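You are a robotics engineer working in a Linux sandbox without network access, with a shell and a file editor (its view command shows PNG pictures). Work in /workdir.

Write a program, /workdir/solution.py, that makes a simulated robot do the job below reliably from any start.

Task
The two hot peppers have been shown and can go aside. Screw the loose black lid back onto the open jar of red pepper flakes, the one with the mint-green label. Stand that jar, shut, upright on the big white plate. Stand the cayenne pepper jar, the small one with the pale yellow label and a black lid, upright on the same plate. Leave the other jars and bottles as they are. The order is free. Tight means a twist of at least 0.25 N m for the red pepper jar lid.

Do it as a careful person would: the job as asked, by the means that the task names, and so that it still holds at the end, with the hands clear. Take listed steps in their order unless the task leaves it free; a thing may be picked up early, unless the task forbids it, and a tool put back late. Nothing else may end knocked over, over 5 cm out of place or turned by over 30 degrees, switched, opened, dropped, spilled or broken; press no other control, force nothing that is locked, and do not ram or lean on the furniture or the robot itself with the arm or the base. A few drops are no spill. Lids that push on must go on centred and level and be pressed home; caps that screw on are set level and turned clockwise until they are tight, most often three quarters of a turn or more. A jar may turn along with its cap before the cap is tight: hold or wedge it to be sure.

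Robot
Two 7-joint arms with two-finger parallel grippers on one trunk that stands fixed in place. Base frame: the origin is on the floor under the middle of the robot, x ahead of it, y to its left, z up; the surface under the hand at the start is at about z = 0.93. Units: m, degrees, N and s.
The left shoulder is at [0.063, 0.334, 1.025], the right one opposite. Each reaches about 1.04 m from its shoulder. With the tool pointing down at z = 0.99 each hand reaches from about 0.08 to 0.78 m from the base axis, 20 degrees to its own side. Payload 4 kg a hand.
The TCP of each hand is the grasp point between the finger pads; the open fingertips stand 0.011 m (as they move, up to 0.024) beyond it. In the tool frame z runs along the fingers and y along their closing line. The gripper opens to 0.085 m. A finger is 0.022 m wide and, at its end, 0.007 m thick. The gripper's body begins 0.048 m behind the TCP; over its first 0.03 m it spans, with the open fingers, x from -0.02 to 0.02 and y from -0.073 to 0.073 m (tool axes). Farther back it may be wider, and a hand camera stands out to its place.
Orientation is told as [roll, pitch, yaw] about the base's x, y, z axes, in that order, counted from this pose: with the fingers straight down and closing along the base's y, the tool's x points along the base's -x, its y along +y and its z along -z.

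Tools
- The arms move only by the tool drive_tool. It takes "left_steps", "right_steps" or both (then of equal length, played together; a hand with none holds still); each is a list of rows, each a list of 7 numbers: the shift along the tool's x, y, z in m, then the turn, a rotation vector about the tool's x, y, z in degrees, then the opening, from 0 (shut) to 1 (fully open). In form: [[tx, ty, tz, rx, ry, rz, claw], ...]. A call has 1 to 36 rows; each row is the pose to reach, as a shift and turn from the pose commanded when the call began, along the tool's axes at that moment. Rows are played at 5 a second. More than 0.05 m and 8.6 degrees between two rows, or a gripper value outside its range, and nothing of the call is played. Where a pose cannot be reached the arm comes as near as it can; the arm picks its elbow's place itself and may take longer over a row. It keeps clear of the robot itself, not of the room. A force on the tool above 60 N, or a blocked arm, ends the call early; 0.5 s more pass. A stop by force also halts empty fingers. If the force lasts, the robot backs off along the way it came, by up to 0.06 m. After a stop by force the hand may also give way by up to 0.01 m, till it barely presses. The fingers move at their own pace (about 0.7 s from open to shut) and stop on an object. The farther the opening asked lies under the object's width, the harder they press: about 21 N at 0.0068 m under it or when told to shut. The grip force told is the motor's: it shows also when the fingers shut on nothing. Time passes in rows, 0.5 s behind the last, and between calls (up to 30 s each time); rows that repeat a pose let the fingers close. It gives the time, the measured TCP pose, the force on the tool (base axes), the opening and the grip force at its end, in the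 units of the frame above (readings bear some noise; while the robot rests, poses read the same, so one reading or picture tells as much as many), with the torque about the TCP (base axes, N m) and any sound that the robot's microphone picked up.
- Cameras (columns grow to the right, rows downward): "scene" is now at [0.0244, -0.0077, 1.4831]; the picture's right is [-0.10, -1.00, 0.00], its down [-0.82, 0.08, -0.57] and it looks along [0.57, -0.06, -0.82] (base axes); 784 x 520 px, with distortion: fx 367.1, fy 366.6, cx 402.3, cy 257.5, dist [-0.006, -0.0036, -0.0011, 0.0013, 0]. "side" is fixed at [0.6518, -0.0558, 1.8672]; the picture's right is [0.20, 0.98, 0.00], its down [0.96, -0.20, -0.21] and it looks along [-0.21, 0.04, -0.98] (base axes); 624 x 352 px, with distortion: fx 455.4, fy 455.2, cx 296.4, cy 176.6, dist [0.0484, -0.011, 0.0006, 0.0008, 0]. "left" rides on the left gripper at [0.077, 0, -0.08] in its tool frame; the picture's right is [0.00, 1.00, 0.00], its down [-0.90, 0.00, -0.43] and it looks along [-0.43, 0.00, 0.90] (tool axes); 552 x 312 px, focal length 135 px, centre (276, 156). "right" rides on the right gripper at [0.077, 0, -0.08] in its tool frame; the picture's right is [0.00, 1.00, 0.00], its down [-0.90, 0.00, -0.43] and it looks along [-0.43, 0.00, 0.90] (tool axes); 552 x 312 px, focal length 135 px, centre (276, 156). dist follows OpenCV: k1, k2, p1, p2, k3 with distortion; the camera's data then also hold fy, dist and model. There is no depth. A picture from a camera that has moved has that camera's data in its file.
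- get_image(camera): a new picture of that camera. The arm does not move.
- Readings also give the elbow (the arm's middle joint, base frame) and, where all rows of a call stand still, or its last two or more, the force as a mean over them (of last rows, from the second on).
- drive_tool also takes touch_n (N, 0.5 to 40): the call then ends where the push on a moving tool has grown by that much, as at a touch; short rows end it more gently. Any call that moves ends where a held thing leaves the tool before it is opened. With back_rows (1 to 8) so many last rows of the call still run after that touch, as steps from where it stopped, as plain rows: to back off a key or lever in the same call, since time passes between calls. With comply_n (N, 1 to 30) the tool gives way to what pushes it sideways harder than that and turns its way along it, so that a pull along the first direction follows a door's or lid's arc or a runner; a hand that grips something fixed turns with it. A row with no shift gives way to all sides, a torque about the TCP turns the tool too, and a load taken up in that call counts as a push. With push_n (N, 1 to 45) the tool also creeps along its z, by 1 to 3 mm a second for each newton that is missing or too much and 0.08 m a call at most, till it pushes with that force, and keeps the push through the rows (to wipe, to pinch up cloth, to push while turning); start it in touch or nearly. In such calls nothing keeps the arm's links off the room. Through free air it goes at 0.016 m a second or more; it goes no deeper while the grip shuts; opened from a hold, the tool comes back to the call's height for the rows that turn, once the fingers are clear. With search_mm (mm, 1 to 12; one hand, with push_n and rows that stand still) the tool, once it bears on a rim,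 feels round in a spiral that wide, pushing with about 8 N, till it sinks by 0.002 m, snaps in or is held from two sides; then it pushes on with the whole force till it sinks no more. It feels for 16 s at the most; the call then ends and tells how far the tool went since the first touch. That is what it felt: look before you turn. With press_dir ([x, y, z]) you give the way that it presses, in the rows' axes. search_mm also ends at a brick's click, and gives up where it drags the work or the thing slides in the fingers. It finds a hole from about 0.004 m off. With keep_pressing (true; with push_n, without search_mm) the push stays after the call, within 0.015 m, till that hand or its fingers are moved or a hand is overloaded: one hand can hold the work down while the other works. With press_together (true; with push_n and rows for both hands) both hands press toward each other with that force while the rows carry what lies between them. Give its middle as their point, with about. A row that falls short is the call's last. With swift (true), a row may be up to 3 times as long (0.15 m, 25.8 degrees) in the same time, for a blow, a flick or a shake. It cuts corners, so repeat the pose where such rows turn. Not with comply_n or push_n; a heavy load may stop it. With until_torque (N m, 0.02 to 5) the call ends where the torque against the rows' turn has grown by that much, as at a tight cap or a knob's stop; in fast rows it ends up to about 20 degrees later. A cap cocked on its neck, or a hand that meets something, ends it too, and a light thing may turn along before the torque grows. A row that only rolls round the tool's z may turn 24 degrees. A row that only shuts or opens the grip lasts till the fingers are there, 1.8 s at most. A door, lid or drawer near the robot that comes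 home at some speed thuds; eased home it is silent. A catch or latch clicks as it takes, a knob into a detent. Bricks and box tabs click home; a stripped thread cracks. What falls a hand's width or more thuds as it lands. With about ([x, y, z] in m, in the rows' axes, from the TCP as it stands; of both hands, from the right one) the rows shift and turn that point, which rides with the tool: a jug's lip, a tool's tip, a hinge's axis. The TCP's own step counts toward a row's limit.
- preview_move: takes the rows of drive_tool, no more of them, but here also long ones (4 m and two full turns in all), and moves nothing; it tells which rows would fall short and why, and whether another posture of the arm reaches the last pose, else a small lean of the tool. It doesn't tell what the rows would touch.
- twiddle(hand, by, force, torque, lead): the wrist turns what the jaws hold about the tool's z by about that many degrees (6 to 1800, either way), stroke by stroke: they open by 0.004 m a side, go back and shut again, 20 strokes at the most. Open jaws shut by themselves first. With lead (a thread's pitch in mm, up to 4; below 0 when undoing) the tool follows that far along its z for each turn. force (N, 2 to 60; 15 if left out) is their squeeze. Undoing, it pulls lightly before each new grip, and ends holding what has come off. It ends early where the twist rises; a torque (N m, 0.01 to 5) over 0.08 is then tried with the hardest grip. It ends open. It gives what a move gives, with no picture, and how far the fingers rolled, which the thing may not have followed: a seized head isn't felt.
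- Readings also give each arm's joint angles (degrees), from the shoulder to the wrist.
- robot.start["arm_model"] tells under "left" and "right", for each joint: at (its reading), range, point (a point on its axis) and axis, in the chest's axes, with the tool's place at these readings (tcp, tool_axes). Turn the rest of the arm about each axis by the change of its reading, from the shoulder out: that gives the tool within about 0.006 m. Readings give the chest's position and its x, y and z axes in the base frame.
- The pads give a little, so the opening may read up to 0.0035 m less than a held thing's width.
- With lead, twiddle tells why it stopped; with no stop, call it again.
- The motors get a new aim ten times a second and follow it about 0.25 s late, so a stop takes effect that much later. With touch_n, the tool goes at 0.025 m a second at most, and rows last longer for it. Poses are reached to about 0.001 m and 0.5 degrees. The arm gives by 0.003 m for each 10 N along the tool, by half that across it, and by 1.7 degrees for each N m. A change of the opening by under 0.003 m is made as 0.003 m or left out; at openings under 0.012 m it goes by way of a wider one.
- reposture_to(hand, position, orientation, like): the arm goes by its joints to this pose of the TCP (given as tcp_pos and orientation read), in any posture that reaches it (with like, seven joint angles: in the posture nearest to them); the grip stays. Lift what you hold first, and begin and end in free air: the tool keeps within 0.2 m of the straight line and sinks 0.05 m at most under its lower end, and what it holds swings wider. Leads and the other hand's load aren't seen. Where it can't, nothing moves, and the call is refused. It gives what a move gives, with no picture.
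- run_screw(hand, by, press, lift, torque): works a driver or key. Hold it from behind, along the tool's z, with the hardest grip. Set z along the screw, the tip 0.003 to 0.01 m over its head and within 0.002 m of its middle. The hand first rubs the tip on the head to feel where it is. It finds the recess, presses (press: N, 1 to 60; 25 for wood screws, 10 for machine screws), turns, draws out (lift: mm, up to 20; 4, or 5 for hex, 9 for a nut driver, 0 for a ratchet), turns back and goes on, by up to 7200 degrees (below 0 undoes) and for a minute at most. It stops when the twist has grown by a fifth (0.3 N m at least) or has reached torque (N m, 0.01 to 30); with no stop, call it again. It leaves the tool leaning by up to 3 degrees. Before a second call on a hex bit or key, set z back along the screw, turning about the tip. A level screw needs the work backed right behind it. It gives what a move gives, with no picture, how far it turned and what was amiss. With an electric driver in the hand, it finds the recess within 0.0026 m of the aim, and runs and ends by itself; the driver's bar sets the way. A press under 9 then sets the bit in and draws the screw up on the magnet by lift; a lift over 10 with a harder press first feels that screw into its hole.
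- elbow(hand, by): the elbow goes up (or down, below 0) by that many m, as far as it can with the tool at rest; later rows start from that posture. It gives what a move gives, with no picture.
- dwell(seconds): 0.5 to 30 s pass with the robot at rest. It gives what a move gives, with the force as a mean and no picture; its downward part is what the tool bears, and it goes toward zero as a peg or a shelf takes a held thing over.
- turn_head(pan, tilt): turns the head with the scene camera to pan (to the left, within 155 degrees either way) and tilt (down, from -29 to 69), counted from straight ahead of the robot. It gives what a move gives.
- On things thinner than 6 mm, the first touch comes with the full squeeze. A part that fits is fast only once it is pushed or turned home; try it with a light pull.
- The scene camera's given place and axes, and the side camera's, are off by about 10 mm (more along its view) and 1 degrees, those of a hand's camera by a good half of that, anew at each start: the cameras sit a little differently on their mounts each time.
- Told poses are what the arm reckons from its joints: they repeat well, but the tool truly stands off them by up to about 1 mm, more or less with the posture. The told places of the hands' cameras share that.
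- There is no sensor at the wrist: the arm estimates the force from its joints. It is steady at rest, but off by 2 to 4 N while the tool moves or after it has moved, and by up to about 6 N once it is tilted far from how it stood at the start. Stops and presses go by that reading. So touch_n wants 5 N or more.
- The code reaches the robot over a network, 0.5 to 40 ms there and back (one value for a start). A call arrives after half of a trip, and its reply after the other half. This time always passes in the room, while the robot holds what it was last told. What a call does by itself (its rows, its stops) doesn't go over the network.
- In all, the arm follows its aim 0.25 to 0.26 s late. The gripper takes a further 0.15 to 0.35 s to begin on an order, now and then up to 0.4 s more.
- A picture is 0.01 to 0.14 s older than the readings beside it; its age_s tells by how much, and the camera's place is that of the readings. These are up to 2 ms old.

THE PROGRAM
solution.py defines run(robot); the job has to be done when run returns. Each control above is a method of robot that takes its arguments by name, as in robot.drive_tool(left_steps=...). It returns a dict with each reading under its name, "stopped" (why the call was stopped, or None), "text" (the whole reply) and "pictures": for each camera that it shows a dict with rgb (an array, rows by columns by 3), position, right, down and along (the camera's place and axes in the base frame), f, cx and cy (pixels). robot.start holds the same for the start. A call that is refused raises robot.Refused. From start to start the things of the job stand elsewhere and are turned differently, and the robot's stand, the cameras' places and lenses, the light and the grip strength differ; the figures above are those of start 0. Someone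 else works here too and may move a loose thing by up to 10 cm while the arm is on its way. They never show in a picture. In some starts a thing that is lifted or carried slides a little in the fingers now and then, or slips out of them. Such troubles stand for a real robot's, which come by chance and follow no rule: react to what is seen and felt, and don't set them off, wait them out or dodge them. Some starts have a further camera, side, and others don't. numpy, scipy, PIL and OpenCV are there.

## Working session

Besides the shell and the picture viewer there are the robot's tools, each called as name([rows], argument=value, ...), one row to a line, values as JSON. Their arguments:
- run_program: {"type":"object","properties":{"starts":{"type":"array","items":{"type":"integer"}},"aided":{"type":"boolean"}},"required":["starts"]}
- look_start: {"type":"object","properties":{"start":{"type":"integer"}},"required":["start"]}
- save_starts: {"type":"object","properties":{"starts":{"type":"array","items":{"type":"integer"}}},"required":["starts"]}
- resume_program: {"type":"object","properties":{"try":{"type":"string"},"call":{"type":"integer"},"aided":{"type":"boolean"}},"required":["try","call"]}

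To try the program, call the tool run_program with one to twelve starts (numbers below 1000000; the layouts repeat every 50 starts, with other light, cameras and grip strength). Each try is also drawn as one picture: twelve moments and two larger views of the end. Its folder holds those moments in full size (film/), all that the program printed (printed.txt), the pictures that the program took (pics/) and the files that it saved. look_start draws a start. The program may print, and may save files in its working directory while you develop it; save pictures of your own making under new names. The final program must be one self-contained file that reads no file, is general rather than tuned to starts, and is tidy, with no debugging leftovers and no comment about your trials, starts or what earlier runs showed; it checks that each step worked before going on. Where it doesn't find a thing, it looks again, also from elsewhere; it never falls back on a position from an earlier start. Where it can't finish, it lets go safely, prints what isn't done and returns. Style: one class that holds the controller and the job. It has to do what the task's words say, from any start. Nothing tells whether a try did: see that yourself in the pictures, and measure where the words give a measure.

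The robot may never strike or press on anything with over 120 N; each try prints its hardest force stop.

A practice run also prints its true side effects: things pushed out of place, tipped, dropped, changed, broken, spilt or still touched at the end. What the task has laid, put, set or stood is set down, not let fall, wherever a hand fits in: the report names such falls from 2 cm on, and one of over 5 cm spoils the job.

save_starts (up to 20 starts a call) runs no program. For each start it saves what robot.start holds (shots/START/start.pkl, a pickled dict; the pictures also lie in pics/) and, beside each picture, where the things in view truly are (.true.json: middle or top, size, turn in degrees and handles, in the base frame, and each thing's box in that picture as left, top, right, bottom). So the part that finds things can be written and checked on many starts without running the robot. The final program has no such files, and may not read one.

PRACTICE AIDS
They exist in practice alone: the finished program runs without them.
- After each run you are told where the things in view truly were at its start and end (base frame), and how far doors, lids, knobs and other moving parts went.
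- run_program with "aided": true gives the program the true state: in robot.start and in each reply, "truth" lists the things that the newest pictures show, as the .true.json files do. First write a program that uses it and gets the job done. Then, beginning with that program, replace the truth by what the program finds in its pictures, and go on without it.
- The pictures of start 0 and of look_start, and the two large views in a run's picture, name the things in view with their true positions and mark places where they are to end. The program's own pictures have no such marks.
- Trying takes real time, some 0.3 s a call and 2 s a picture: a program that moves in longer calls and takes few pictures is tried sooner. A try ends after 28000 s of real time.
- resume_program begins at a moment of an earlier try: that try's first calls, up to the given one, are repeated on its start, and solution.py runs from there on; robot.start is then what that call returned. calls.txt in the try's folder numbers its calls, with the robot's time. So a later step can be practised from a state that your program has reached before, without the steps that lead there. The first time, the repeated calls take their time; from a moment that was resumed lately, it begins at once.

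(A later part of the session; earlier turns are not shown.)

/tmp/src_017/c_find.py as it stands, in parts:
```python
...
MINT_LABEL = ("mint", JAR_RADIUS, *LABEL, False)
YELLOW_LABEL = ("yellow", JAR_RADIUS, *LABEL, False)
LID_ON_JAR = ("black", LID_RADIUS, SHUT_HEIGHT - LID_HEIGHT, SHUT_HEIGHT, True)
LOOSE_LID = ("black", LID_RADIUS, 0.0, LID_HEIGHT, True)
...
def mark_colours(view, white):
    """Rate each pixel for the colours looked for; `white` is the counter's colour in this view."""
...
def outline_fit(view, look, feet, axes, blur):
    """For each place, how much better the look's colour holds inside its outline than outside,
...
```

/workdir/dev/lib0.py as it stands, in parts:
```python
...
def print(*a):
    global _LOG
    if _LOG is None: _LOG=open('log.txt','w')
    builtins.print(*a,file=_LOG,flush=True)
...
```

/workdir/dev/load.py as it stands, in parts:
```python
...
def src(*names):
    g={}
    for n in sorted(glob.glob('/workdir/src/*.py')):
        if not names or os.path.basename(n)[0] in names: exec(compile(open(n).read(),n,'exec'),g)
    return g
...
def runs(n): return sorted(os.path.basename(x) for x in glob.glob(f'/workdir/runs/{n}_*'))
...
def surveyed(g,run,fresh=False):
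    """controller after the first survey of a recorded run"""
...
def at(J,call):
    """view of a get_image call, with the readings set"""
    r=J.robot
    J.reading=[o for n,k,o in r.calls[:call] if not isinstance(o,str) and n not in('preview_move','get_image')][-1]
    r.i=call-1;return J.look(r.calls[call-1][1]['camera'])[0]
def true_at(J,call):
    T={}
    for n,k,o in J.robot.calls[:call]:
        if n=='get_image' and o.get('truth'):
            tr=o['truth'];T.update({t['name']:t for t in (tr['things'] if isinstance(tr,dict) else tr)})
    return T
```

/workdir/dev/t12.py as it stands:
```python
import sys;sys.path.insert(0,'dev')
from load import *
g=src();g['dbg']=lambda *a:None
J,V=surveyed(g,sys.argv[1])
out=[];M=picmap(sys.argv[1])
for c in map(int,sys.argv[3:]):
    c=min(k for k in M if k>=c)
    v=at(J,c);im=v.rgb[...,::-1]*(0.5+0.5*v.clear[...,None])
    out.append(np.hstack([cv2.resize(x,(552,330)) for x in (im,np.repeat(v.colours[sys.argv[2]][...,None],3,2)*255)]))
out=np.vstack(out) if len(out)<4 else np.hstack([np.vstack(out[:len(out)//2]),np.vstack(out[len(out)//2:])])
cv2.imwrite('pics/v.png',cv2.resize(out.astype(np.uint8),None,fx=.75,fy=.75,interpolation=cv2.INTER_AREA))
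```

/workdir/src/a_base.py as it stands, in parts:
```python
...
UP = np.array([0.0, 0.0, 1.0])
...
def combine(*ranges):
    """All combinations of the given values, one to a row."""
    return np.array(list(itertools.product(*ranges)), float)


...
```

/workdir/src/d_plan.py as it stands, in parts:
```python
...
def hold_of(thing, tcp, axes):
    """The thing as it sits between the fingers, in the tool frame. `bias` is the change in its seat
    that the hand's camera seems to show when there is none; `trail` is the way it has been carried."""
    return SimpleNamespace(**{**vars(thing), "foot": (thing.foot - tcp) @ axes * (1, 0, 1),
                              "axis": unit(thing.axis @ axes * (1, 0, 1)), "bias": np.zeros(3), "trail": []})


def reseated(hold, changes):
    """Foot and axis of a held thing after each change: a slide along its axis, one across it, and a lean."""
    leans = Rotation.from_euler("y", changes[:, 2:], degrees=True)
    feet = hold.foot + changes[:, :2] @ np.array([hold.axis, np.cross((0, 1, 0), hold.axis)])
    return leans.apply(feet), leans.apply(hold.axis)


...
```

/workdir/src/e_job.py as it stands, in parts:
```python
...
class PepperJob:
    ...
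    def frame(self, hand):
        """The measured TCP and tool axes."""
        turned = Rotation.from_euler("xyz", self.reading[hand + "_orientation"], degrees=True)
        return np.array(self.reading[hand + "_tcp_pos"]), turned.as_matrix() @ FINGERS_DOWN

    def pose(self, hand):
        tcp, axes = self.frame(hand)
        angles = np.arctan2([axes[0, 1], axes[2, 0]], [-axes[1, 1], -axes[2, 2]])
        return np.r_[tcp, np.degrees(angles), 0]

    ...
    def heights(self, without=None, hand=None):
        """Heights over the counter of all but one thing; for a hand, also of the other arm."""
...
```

View /workdir/pics/v.png

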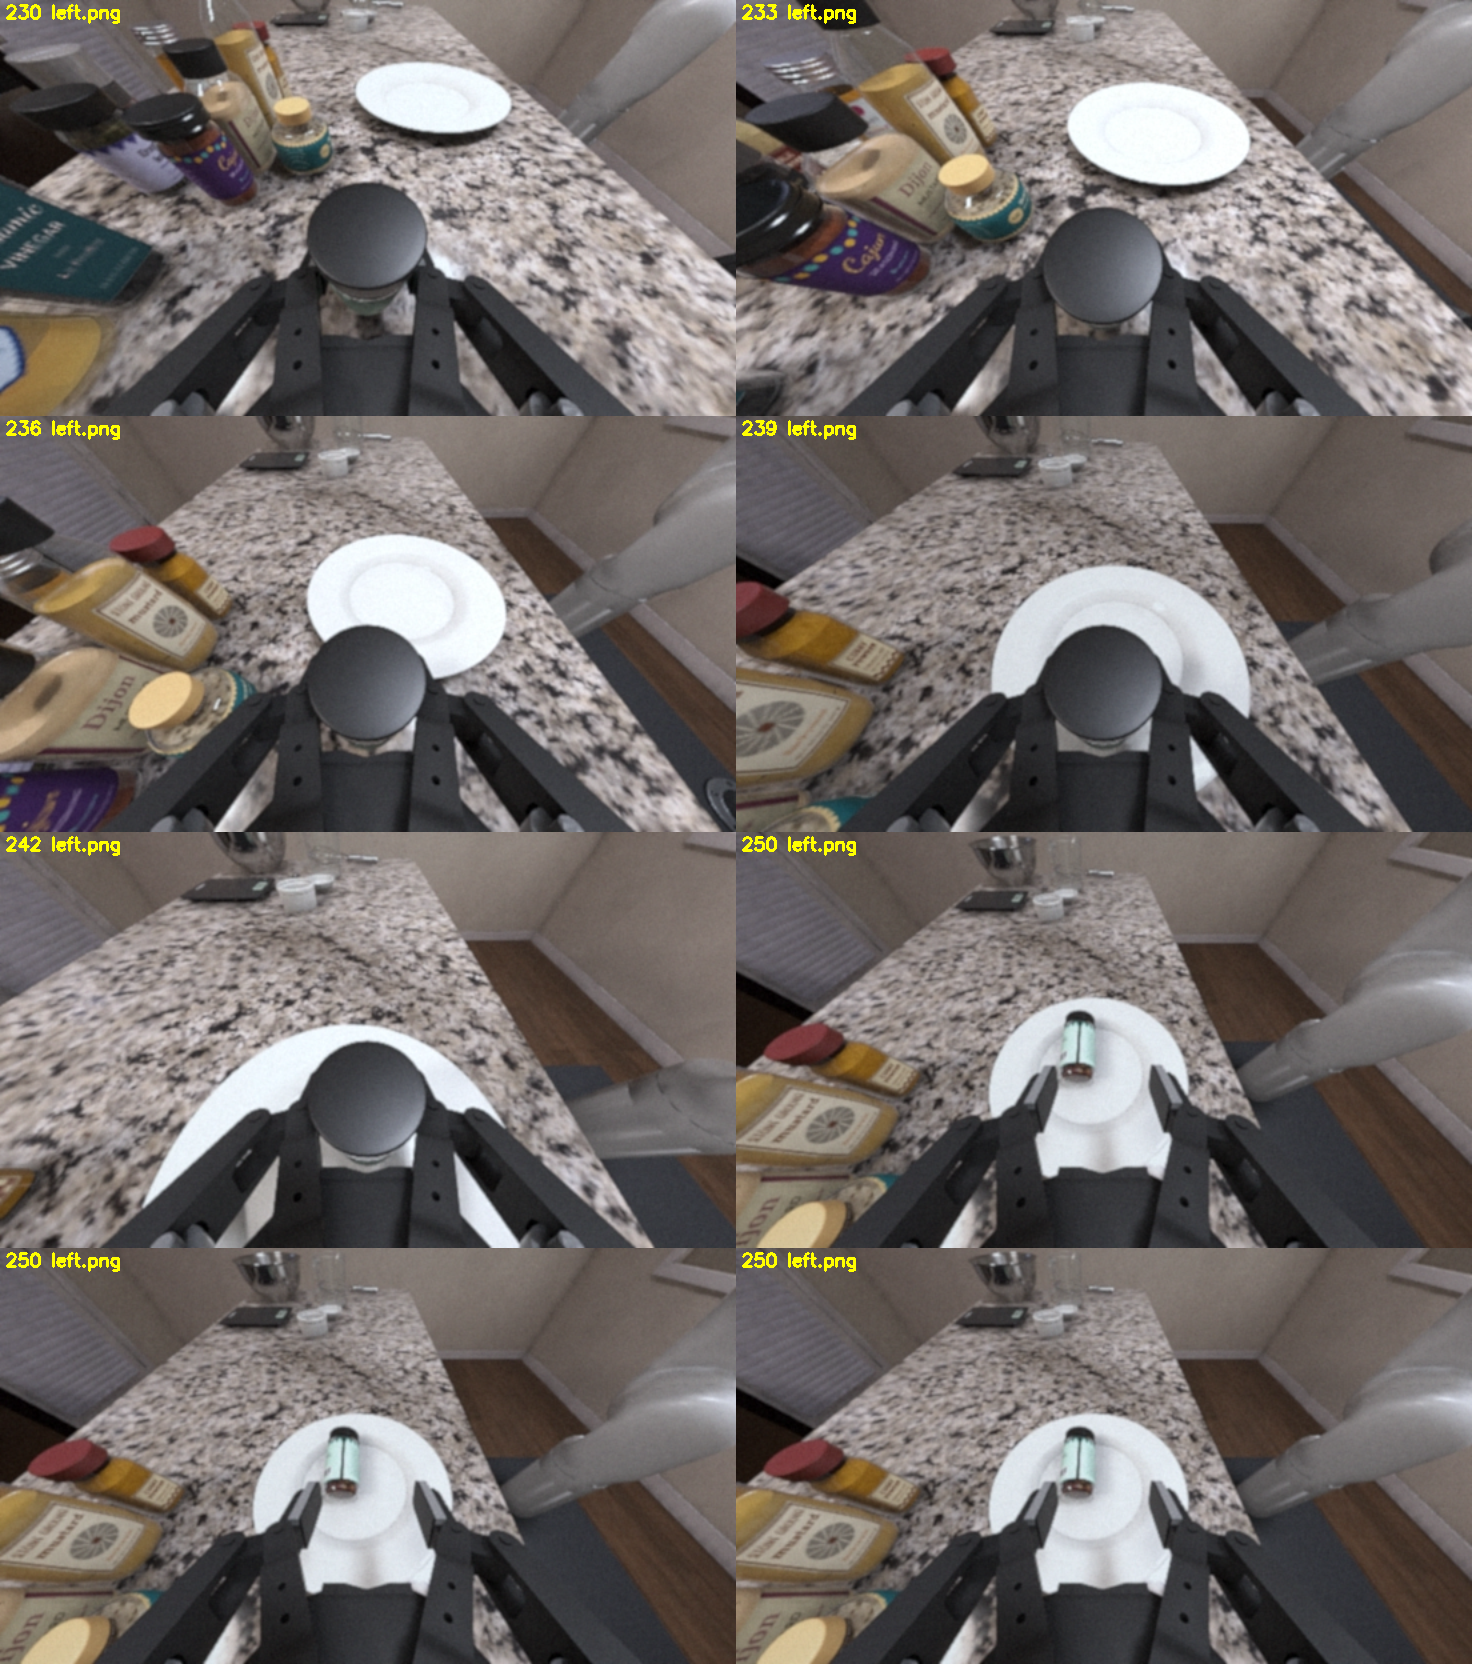

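```bash
cd /workdir && cat > dev/holds.py <<'E'
"""dataset of in-hand views with truth: /tmp/holds.pkl"""
import sys;sys.path.insert(0,'dev')
from load import *
from scipy.spatial.transform import Rotation
g=src();g['dbg']=lambda *a:None
f='/tmp/holds.pkl';D=pickle.load(open(f,'rb')) if os.path.exists(f) else {}
for run in sum([runs(a) for a in sys.argv[1:]],[]):
    if run in D: continue
    J,V=surveyed(g,run);seq=[];cur={};capped=False;last=None
    for i,(n,k,o) in enumerate(J.robot.calls):
        if isinstance(o,str) or n=='preview_move':continue
        if n!='get_image':
            last=o
            for h in list(cur):
                if o[h+'_grasp_force']<10 or o[h+'_width']>.056: cur.pop(h)
            continue
        h=k['camera']
        if h=='scene' or not last or last[h+'_grasp_force']<10 or not .04<last[h+'_width']<.055 or not o.get('truth'):continue
        T=true_at(J,i+1);p=np.array(last[h+'_tcp_pos'])
        down=abs(last[h+'_orientation'][0])+abs(last[h+'_orientation'][1])<10
        nm=min(['red pepper jar','cayenne pepper jar']+['red pepper jar lid']*int(down),key=lambda n:np.linalg.norm(T[n]['centre']-p) if n in T else 9)
        v=at(J,i+1);tcp,ax=J.frame(h)
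        c=np.array(T[nm]['centre']);L=T.get(nm+' lid');shut=L is not None and abs(np.linalg.norm(L['centre']-c)-.047)<.004
        axis=g['unit'](L['centre']-c) if shut and T[nm].get('tilt',0)>1 else np.array([0,0,1.])
        if h not in cur: cur[h]=[];seq.append(cur[h])
        small=dict(vars(v));small['colours']=None;small['rgb']=v.rgb.astype(np.uint8);small['clear']=v.clear.astype(np.uint8)
        bare=g['grid'](g['CELL'])[J.counter&(J.heights()==0)];px=g['project'](v,bare);light=g['read'](v.rgb,px).mean(1)[g['read'](v.clear,px)>.99]
        cur[h].append(dict(call=i+1,name=nm,shut=shut,view=small,white=J.balance[h]*np.median(light if len(light)>200 else v.rgb),tcp=tcp,axes=ax,pose=J.pose(h),width=last[h+'_width'],
                           foot=c-axis*(.008 if 'lid' in nm else .0515),axis=axis,tilt=T[nm].get('tilt',0)))
    D[run]=[s for s in seq if len(s)>1];print(run,[len(s) for s in D[run]],flush=True)
    pickle.dump(D,open(f,'wb'))
E
time python3 dev/holds.py 018 019 2>&1 | tail -20; python3 dev/t12.py 019_start303 black 230 233 236 242
```

```text
018_start104 [3, 2, 6, 4, 7]
018_start113 [3, 2, 6, 4, 4]
018_start209 [9]
018_start218 [8]
019_start300 [4, 2, 6, 4, 5]
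019_start301 [4, 2, 6, 7, 4]
019_start302 [4, 2, 7, 6, 4]
019_start303 [4, 2, 5, 5, 4, 7]
019_start305 [2, 7, 7, 5]
019_start306 [4, 2, 6, 4, 4, 5]
019_start307 [3, 2, 6, 2, 5, 5, 6]
019_start310 [4, 2, 5, 5, 6]
019_start311 [4, 2, 5, 6, 7]
019_start312 [4, 2, 7, 8, 5]
019_start314 [6, 2, 6, 7, 6]
019_start315 [2, 5, 7, 5]
real	3m33.661s
user	3m40.792s
sys	0m4.418s
```

View /workdir/pics/v.png

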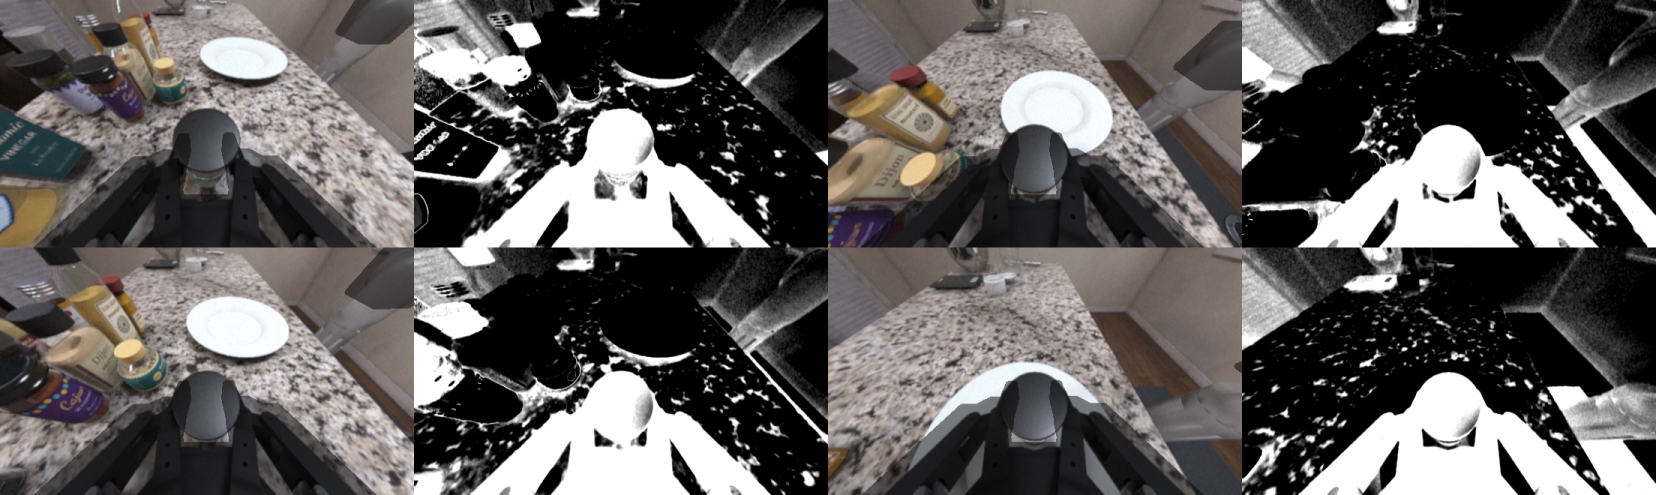

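```bash
cd /workdir && cat > dev/t13.py <<'E'
import sys;sys.path.insert(0,'dev')
from load import *
from types import SimpleNamespace as NS
g=src();globals().update({k:v for k,v in g.items() if not k.startswith('__')})
D=pickle.load(open('/tmp/holds.pkl','rb'))
def mk(e):
    v=NS(**e['view']);v.rgb=v.rgb.astype(np.float32);v.clear=v.clear.astype(np.float32);mark_colours(v,e['white']);return v
def fits(e,v,looks,hold,ch):
    feet,leans=reseated(hold,ch+hold.bias)
    F=[outline_fit(v,l,e['tcp']+feet@e['axes'].T,leans@e['axes'].T,.002) for l in looks]
    return sum(np.maximum(f,0)*np.minimum(1,s/.3) for f,s in F)
out=[]
st=np.arange(-3,4);small=np.r_[np.zeros((1,3)),combine(.0015*st,.001*st,1.5*st)]
big=np.r_[np.zeros((1,3)),combine(.003*np.arange(-12,2),.003*np.arange(-5,6),4*np.arange(-6,7))]
W=np.array([3,6,.006])
for run,S in D.items():
  for s in S:
    e=s[0];looks=[LOOSE_LID] if 'lid' in e['name'] else [MINT_LABEL if 'red' in e['name'] else YELLOW_LABEL]+[LID_ON_JAR]*int(e['shut'] or 'cay' in e['name'])
    if e['tilt']>20: continue
    th=NS(foot=e['foot'],axis=UP);hold=hold_of(th,e['tcp'],e['axes'])
    f=fits(e,mk(e),looks,hold,small);k=(f-np.abs(small)@W).argmax();hold.bias=small[k];ref=f[k]
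    for e in s[1:]:
        f=fits(e,mk(e),looks,hold,big);k=(f-np.abs(big)@W).argmax()
        tf=(e['foot']-e['tcp'])@e['axes'];d=tf-hold.foot;true=np.array([d@hold.axis,d@np.cross((0,1,0),hold.axis)])*1000
        out.append((run[-3:],e['call'],e['name'][:3]+('L' if 'lid' in e['name'] else 'S' if len(looks)>1 else 'O'),round(e['pose'][4]),ref,f[0],f[k],big[k]*(1000,1000,1),true,e['tilt']))
pickle.dump(out,open('/tmp/t13.pkl','wb'))
for kind in('redL','redO','redS','cayS'):
    q=[o for o in out if o[2]==kind and np.hypot(*o[8])<3.5 and o[9]<3]
    print(kind,len(q),'quiet gains top',np.sort([o[6]-o[5] for o in q])[::-1][:8].round(2),'unch/ref low',np.sort([o[5]/max(o[4],.01) for o in q])[:8].round(2))
for o in out:
    if np.hypot(*o[8])>=3.5 or o[9]>=3 or o[6]-o[5]>.22: print(*o[:4],'ref %.2f unch %.2f best %.2f'%o[4:7],o[7].round(),'true',o[8].round(),o[9])
E
time python3 dev/t13.py
```

```text
redL 63 quiet gains top [0.19 0.18 0.16 0.15 0.14 0.14 0.13 0.12] unch/ref low [0.03 0.06 0.06 0.07 0.08 0.08 0.09 0.09]
redO 51 quiet gains top [0.33 0.2  0.14 0.13 0.13 0.13 0.13 0.12] unch/ref low [0. 0. 0. 0. 0. 0. 0. 0.]
redS 58 quiet gains top [0.64 0.55 0.5  0.43 0.43 0.41 0.33 0.3 ] unch/ref low [0.28 0.45 0.45 0.5  0.51 0.56 0.59 0.59]
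cayS 59 quiet gains top [0.76 0.62 0.57 0.47 0.47 0.25 0.14 0.12] unch/ref low [0.47 0.49 0.51 0.51 0.68 0.72 0.78 0.79]
104 240 redS 60 ref 1.16 unch 0.71 best 1.01 [-6.  0.  0.] true [-3.  0.] 2
104 244 redS 60 ref 1.16 unch 0.69 best 1.09 [-6.  0.  0.] true [-3. -1.] 2
104 275 cayS 60 ref 1.44 unch 0.12 best 0.71 [-9.  0. 12.] true [-6.  7.] 0
104 278 cayS 60 ref 1.44 unch 0.24 best 0.77 [-3.  6.  4.] true [-6.  7.] 0
104 282 cayS 56 ref 1.44 unch 0.15 best 0.68 [-15.   6.   0.] true [-14.   9.] 4
104 285 cayS 55 ref 1.44 unch 0.08 best 0.64 [-15.   6.   0.] true [-14.   9.] 6
104 288 cayS 52 ref 1.44 unch 0.05 best 0.88 [-21.   6.  -4.] true [-16.  13.] 11
104 292 cayS 68 ref 1.44 unch 0.13 best 0.72 [ 0.  9. -4.] true [-16.  11.] 5
113 264 cayS 60 ref 1.14 unch 0.15 best 0.82 [-6.  6. -4.] true [-6.  6.] 0
113 268 cayS 63 ref 1.14 unch 0.16 best 0.71 [-12.   9.   0.] true [-14.  13.] 1
113 271 cayS 64 ref 1.14 unch 0.02 best 0.67 [-15.   9.  -4.] true [-14.  12.] 2
302 104 redO 75 ref 0.60 unch 0.54 best 0.65 [-9. -3.  0.] true [-7. -1.] 0
302 107 redO 75 ref 0.60 unch 0.53 best 0.53 [0. 0. 0.] true [-7. -2.] 0
302 110 redO 75 ref 0.60 unch 0.51 best 0.62 [3. 6. 8.] true [-7. -2.] 0
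302 152 redO 11 ref 0.85 unch 0.40 best 0.87 [3. 0. 0.] true [  9. 118.] 0
302 155 cayO 24 ref 0.85 unch 0.72 best 0.87 [3. 0. 4.] true [-28. -21.] 0
302 158 redO 18 ref 0.85 unch 0.70 best 0.85 [0. 3. 0.] true [-8. 64.] 0
302 161 redO 10 ref 0.85 unch 0.61 best 0.68 [3. 0. 4.] true [-81.  51.] 0
302 259 redS 60 ref 0.88 unch 0.25 best 0.89 [-3.  6. -4.] true [-3. -1.] 2
302 263 redS 60 ref 0.88 unch 0.40 best 0.96 [ -6.   9. -12.] true [-3. -0.] 2
302 266 redS 61 ref 0.88 unch 0.38 best 1.00 [-3.  6. -4.] true [-3. -1.] 3
302 269 redS 64 ref 0.88 unch 0.41 best 0.96 [-3.  3.  0.] true [-5.  4.] 3
303 96 redO 79 ref 0.36 unch 0.42 best 0.42 [0. 0. 0.] true [-0.  4.] 4
303 233 redS 60 ref 1.01 unch 0.06 best 0.45 [-21.   0.   0.] true [-8.  9.] 0
303 236 redS 60 ref 1.01 unch 0.19 best 0.49 [-24.   0.   4.] true [-9. 11.] 2
303 239 redS 60 ref 1.01 unch 0.21 best 0.69 [-12.   3.  16.] true [-10.  11.] 1
303 242 redS 60 ref 1.01 unch 0.20 best 0.50 [-15.   6.   0.] true [-9. 10.] 1
305 84 cayO 13 ref 0.90 unch 0.75 best 0.81 [0. 0. 4.] true [ -39. -110.] 0
305 87 cayO 25 ref 0.90 unch 0.35 best 0.47 [-3.  0.  0.] true [-48. -63.] 0
305 90 cayO 16 ref 0.90 unch 0.67 best 0.79 [-3.  0.  0.] true [-57. -77.] 0
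305 93 redL 9 ref 0.90 unch 0.50 best 0.77 [-3.  0.  0.] true [0. 1.] 9
310 158 redO 25 ref 0.86 unch 0.85 best 0.85 [0. 0. 0.] true [ 37. 117.] 0
310 161 redO 16 ref 0.86 unch 0.65 best 0.83 [-6.  0. -8.] true [-57.  86.] 0
311 105 redO 75 ref 0.42 unch 0.14 best 0.53 [-3. -6.  0.] true [-7. -8.] 0
311 109 redO 75 ref 0.42 unch 0.18 best 0.52 [-3. -6.  0.] true [-7. -7.] 0
311 112 redO 75 ref 0.42 unch 0.14 best 0.52 [-3. -6.  0.] true [-8. -8.] 0
311 261 redS 60 ref 0.98 unch 0.50 best 0.83 [-3.  0.  0.] true [-3.  1.] 1
311 267 redS 60 ref 0.98 unch 0.72 best 0.99 [-3.  0.  0.] true [-3.  1.] 1
311 271 redS 61 ref 0.98 unch 0.73 best 1.00 [-3.  0.  0.] true [-3. -0.] 2
311 300 cayS 60 ref 1.01 unch 0.73 best 1.19 [-3.  0.  0.] true [-1.  0.] 0
311 303 cayS 60 ref 1.01 unch 0.69 best 0.94 [-6.  0.  0.] true [-1.  1.] 0
311 306 cayS 60 ref 1.01 unch 0.48 best 1.04 [-3.  3.  0.] true [-1.  1.] 0
311 310 cayS 60 ref 1.01 unch 0.49 best 1.25 [-3.  3.  0.] true [0. 0.] 0
311 313 cayS 60 ref 1.01 unch 0.51 best 1.14 [-6.  3.  0.] true [-3.  1.] 1
311 316 cayS 60 ref 1.01 unch 0.51 best 0.98 [-6.  3.  0.] true [-3.  1.] 1
312 157 redO 75 ref 0.73 unch 0.48 best 0.81 [-3. -3. -4.] true [0. 0.] 0
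312 246 redS 60 ref 0.86 unch 0.51 best 0.80 [ 0.  6. -4.] true [-1.  0.] 0
312 253 redS 60 ref 0.86 unch 0.43 best 0.86 [0. 3. 0.] true [-1.  1.] 0
312 256 redS 60 ref 0.86 unch 0.49 best 0.99 [ 0.  6. -4.] true [-1.  1.] 1
312 259 redS 60 ref 0.86 unch 0.51 best 0.93 [0. 0. 8.] true [-1.  2.] 1
312 263 redS 56 ref 0.86 unch 0.39 best 0.98 [0. 6. 0.] true [-1.  1.] 4
312 290 cayS 60 ref 0.74 unch 0.38 best 0.67 [-9.  0.  0.] true [-8.  1.] 0
312 293 cayS 60 ref 0.74 unch 0.35 best 0.73 [-9.  0.  0.] true [-8.  1.] 0
312 297 cayS 60 ref 0.74 unch 0.32 best 0.93 [-9.  0.  4.] true [-8.  2.] 0
312 300 cayS 60 ref 0.74 unch 0.34 best 0.87 [-6.  3.  0.] true [-8.  1.] 0
real	0m16.083s
user	0m15.214s
sys	0m0.998s
```

```bash
cd /workdir && wc -l src/*.py && cat build.sh && cat src/a_base.py
```

```text
  179 src/a_base.py
  189 src/b_view.py
  136 src/c_find.py
  164 src/d_plan.py
  965 src/e_job.py
 1633 total
#!/bin/sh
# ./build.sh dev [extra.py] | final
cd /workdir
if [ "$1" = final ]; then cat src/*.py | grep -v '#dbg$' > solution.py; else cat src/*.py $2 dev/rec.py > solution.py; fi
python3 -m py_compile solution.py && wc -l solution.py
"""Cap the red pepper jar, then stand it and the cayenne jar on the plate.

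The hand cameras survey the counter for a height map and for the things of the job. Then one loop
looks at how matters stand and does the next step that is missing, so a thing that has slipped or
has been moved is simply found and taken up again.

A pose is (x, y, z, heading, tilt, roll): the fingers lean from straight down toward the heading by
the tilt, and at roll 0 they close level, with the camera on top. Units are m, degrees and N.
"""
import contextlib
import itertools
from types import SimpleNamespace

import cv2
import numpy as np
from scipy import ndimage, optimize
from scipy.spatial import KDTree
from scipy.spatial.transform import Rotation

HANDS = ("left", "right")
SIDE = {"left": 1, "right": -1}
OTHER = {"left": "right", "right": "left"}
UP = np.array([0.0, 0.0, 1.0])
FINGERS_DOWN = np.diag([-1.0, 1.0, -1.0])
FULL_OPENING = 0.085
TRUNK = np.linspace((0, 0, 0.9), (0, 0, 1.55), 14)

# Heights of things count from what they stand on.
COUNTER = 0.93
TALLEST = 0.29
JAR_RADIUS, JAR_HEIGHT, SHUT_HEIGHT, LABEL = 0.024, 0.103, 0.107, (0.014, 0.079)
LID_RADIUS, LID_HEIGHT = 0.0245, 0.016
PLATE_RADIUS, PLATE_HEIGHT, PLATE_FLOOR, PLATE_WELL = 0.134, 0.025, 0.0065, 0.07

# The mapped part of the room, with its cell sizes for texture and for heights.
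CORNER = np.array([0.15, -0.75])
EXTENT = np.array([1.0, 1.5])
FINE, CELL = 0.0025, 0.005


# ---------------------------------------------------------------- geometry

def unit(vectors):
    return vectors / (np.linalg.norm(vectors, axis=-1, keepdims=True) + 1e-12)


def level(heading):
    """Level unit vectors toward these headings."""
    angle = np.radians(heading)
    return np.stack([np.cos(angle), np.sin(angle), np.zeros_like(angle)], -1)


def tool_axes(poses):
    """The tool's axes, as columns, at these poses."""
    poses = np.asarray(poses, float)
    ahead = level(poses[..., 3])
    tilt, roll = np.radians(poses[..., 4:5]), np.radians(poses[..., 5:6])
    x, z = np.cos(tilt) * ahead + np.sin(tilt) * UP, np.sin(tilt) * ahead - np.cos(tilt) * UP
    y = np.cross(z, x)
    return np.stack([np.cos(roll) * x + np.sin(roll) * y, np.cos(roll) * y - np.sin(roll) * x, z], -1)


def orientation(pose):
    """A pose's orientation as the robot tells it."""
    return Rotation.from_matrix(tool_axes(pose) @ FINGERS_DOWN).as_euler("xyz", degrees=True).tolist()


def grid(step):
    """Points on the counter's plane all over the mapped area, indexed by x and y."""
    x, y = (CORNER[i] + step * (np.arange(round(EXTENT[i] / step)) + 0.5) for i in (0, 1))
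    x, y = np.meshgrid(x, y, indexing="ij")
    return np.stack([x, y, np.full_like(x, COUNTER)], -1).astype(np.float32)


def lookup(field, points):
    """Values of a map of cells under these points."""
    i = np.clip(((points[..., 0] - CORNER[0]) / CELL).astype(np.int32), 0, field.shape[0] - 1)
    j = np.clip(((points[..., 1] - CORNER[1]) / CELL).astype(np.int32), 0, field.shape[1] - 1)
    return field[i, j]


def disc(radius):
    """Round structuring element, its radius given in cells."""
    n = int(radius + 0.01)
    return (np.hypot(*np.mgrid[-n:n + 1, -n:n + 1]) <= radius + 0.01).astype(np.uint8)


def combine(*ranges):
    """All combinations of the given values, one to a row."""
    return np.array(list(itertools.product(*ranges)), float)


def tip_reach(width):
    """How far the fingertips stand beyond the TCP at an opening."""
    return np.sqrt(0.057 ** 2 - (width / 2 - 0.005) ** 2) - 0.032


def hand_parts(width):
    """The hand as blocks of eight corners in the tool frame: fingers, palm, then the rest."""
    def block(x, y, z, end_y=None):
        return np.array([[[(a, b, c) for a in x] for b in span] for c, span in zip(z, (y, end_y or y))])

    gap, tip = width / 2, tip_reach(width)
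    rim = 0.058 + 0.36 * gap
    finger = [block((-0.011, 0.011), (gap, gap + 0.008), (tip, tip - 0.038)),
              block((-0.015, 0.015), (gap, gap + 0.016), (tip - 0.033, tip - 0.05), (gap, gap + 0.032)),
              block((-0.02, 0.02), (gap, gap + 0.032), (tip - 0.047, -0.085), (0.008, rim))]
    return finger + [part * (1, -1, 1) for part in finger] + [
        block((-0.02, 0.02), (-0.03, 0.03), (-0.052, -0.085)),
        block((-0.02, 0.02), (-rim, rim), (-0.085, -0.11), (-0.04, 0.04)),
        block((-0.036, 0.036), (-0.036, 0.036), (-0.09, -0.27)),
        block((-0.053, -0.03), (-0.016, 0.016), (-0.085, -0.135)),
        block((0.035, 0.097), (-0.014, 0.014), (-0.075, -0.125)),
        block((0.035, 0.075), (-0.046, 0.046), (-0.138, -0.18))]


def hand_points(width, spacing=0.016):
    """Points all over the hand's surface, in the tool frame."""
    points = []
    for part in hand_parts(width):
        for axis in range(3):
            low, high = np.split(part, 2, axis)
            count = int(np.linalg.norm(high - low, axis=-1).max() / spacing) + 2
            part = np.concatenate([low + (high - low) * k for k in np.linspace(0, 1, count)], axis)
        outer = np.ones(part.shape[:3], bool)
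        outer[1:-1, 1:-1, 1:-1] = False
        points.append(part[outer])
    return np.concatenate(points)


# ---------------------------------------------------------------- the arms

def make_arm(model, chest):
    """An arm's joints in the base frame, from the robot's own description."""
    axes = unit(np.array(model["axis"], float))
    return SimpleNamespace(
        zero=np.radians(model["at"]), limits=np.radians(model["range"]), axes=axes,
        skews=np.array([np.cross(np.eye(3), axis) for axis in axes]),
        pivots=np.array(model["point"]) + chest, tcp=np.array(model["tcp"]) + chest,
        tool=Rotation.from_matrix(np.array(model["tool_axes"]).T).as_matrix())


def forward(arm, joints):
    """TCP, tool axes, joint places and joint axes for each row of joint angles."""
    frame, shift = np.eye(3)[None], np.zeros((len(joints), 3))
    pivots, axes = np.zeros((2, len(joints), 7, 3))
    for k, (pivot, skew) in enumerate(zip(arm.pivots, arm.skews)):
        pivots[:, k], axes[:, k] = frame @ pivot + shift, frame @ arm.axes[k]
        angle = (joints[:, k] - arm.zero[k])[:, None, None]
        frame = frame @ (np.eye(3) + np.sin(angle) * skew + (1 - np.cos(angle)) * (skew @ skew))
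        shift = pivots[:, k] - frame @ pivot
    return frame @ arm.tcp + shift, frame @ arm.tool, pivots, axes


def follow(arm, joints, paths, rounds=2):
    """How the arm would follow each path: joints, joint places and shortfall at every pose."""
    joints = np.array(np.broadcast_to(joints, (len(paths), 7)))
    wanted = tool_axes(paths)
    trace = []
    for k in range(paths.shape[1]):
        for _ in range(rounds + 1):
            reached = joints
            tcp, tool, pivots, axes = forward(arm, joints)
            twist = np.cross(tool, wanted[:, k], axis=1).sum(-1) / 2
            error = np.c_[paths[:, k, :3] - tcp, 0.3 * twist]
            rates = np.concatenate([np.cross(axes, tcp[:, None] - pivots), 0.3 * axes], -1)
            damped = rates.transpose(0, 2, 1) @ rates + 1e-4 * np.eye(6)
            step = (rates @ np.linalg.solve(damped, error[..., None]))[..., 0]
            step /= np.maximum(1, np.abs(step).max(1, keepdims=True) / 0.3)
            joints = np.clip(joints + step, *arm.limits.T)
        trace.append((reached, pivots, np.linalg.norm(error, axis=1)))
    return [np.stack(column, 1) for column in zip(*trace)]


def link_points(pivots):
    """Points along the middle of upper arm, forearm and wrist."""
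    shares = np.linspace(0, 1, 7)[:, None]
    return np.concatenate([pivots[..., [a], :] * (1 - shares) + pivots[..., [b], :] * shares
                           for a, b in ((1, 3), (3, 5), (5, 6))], -2)
```

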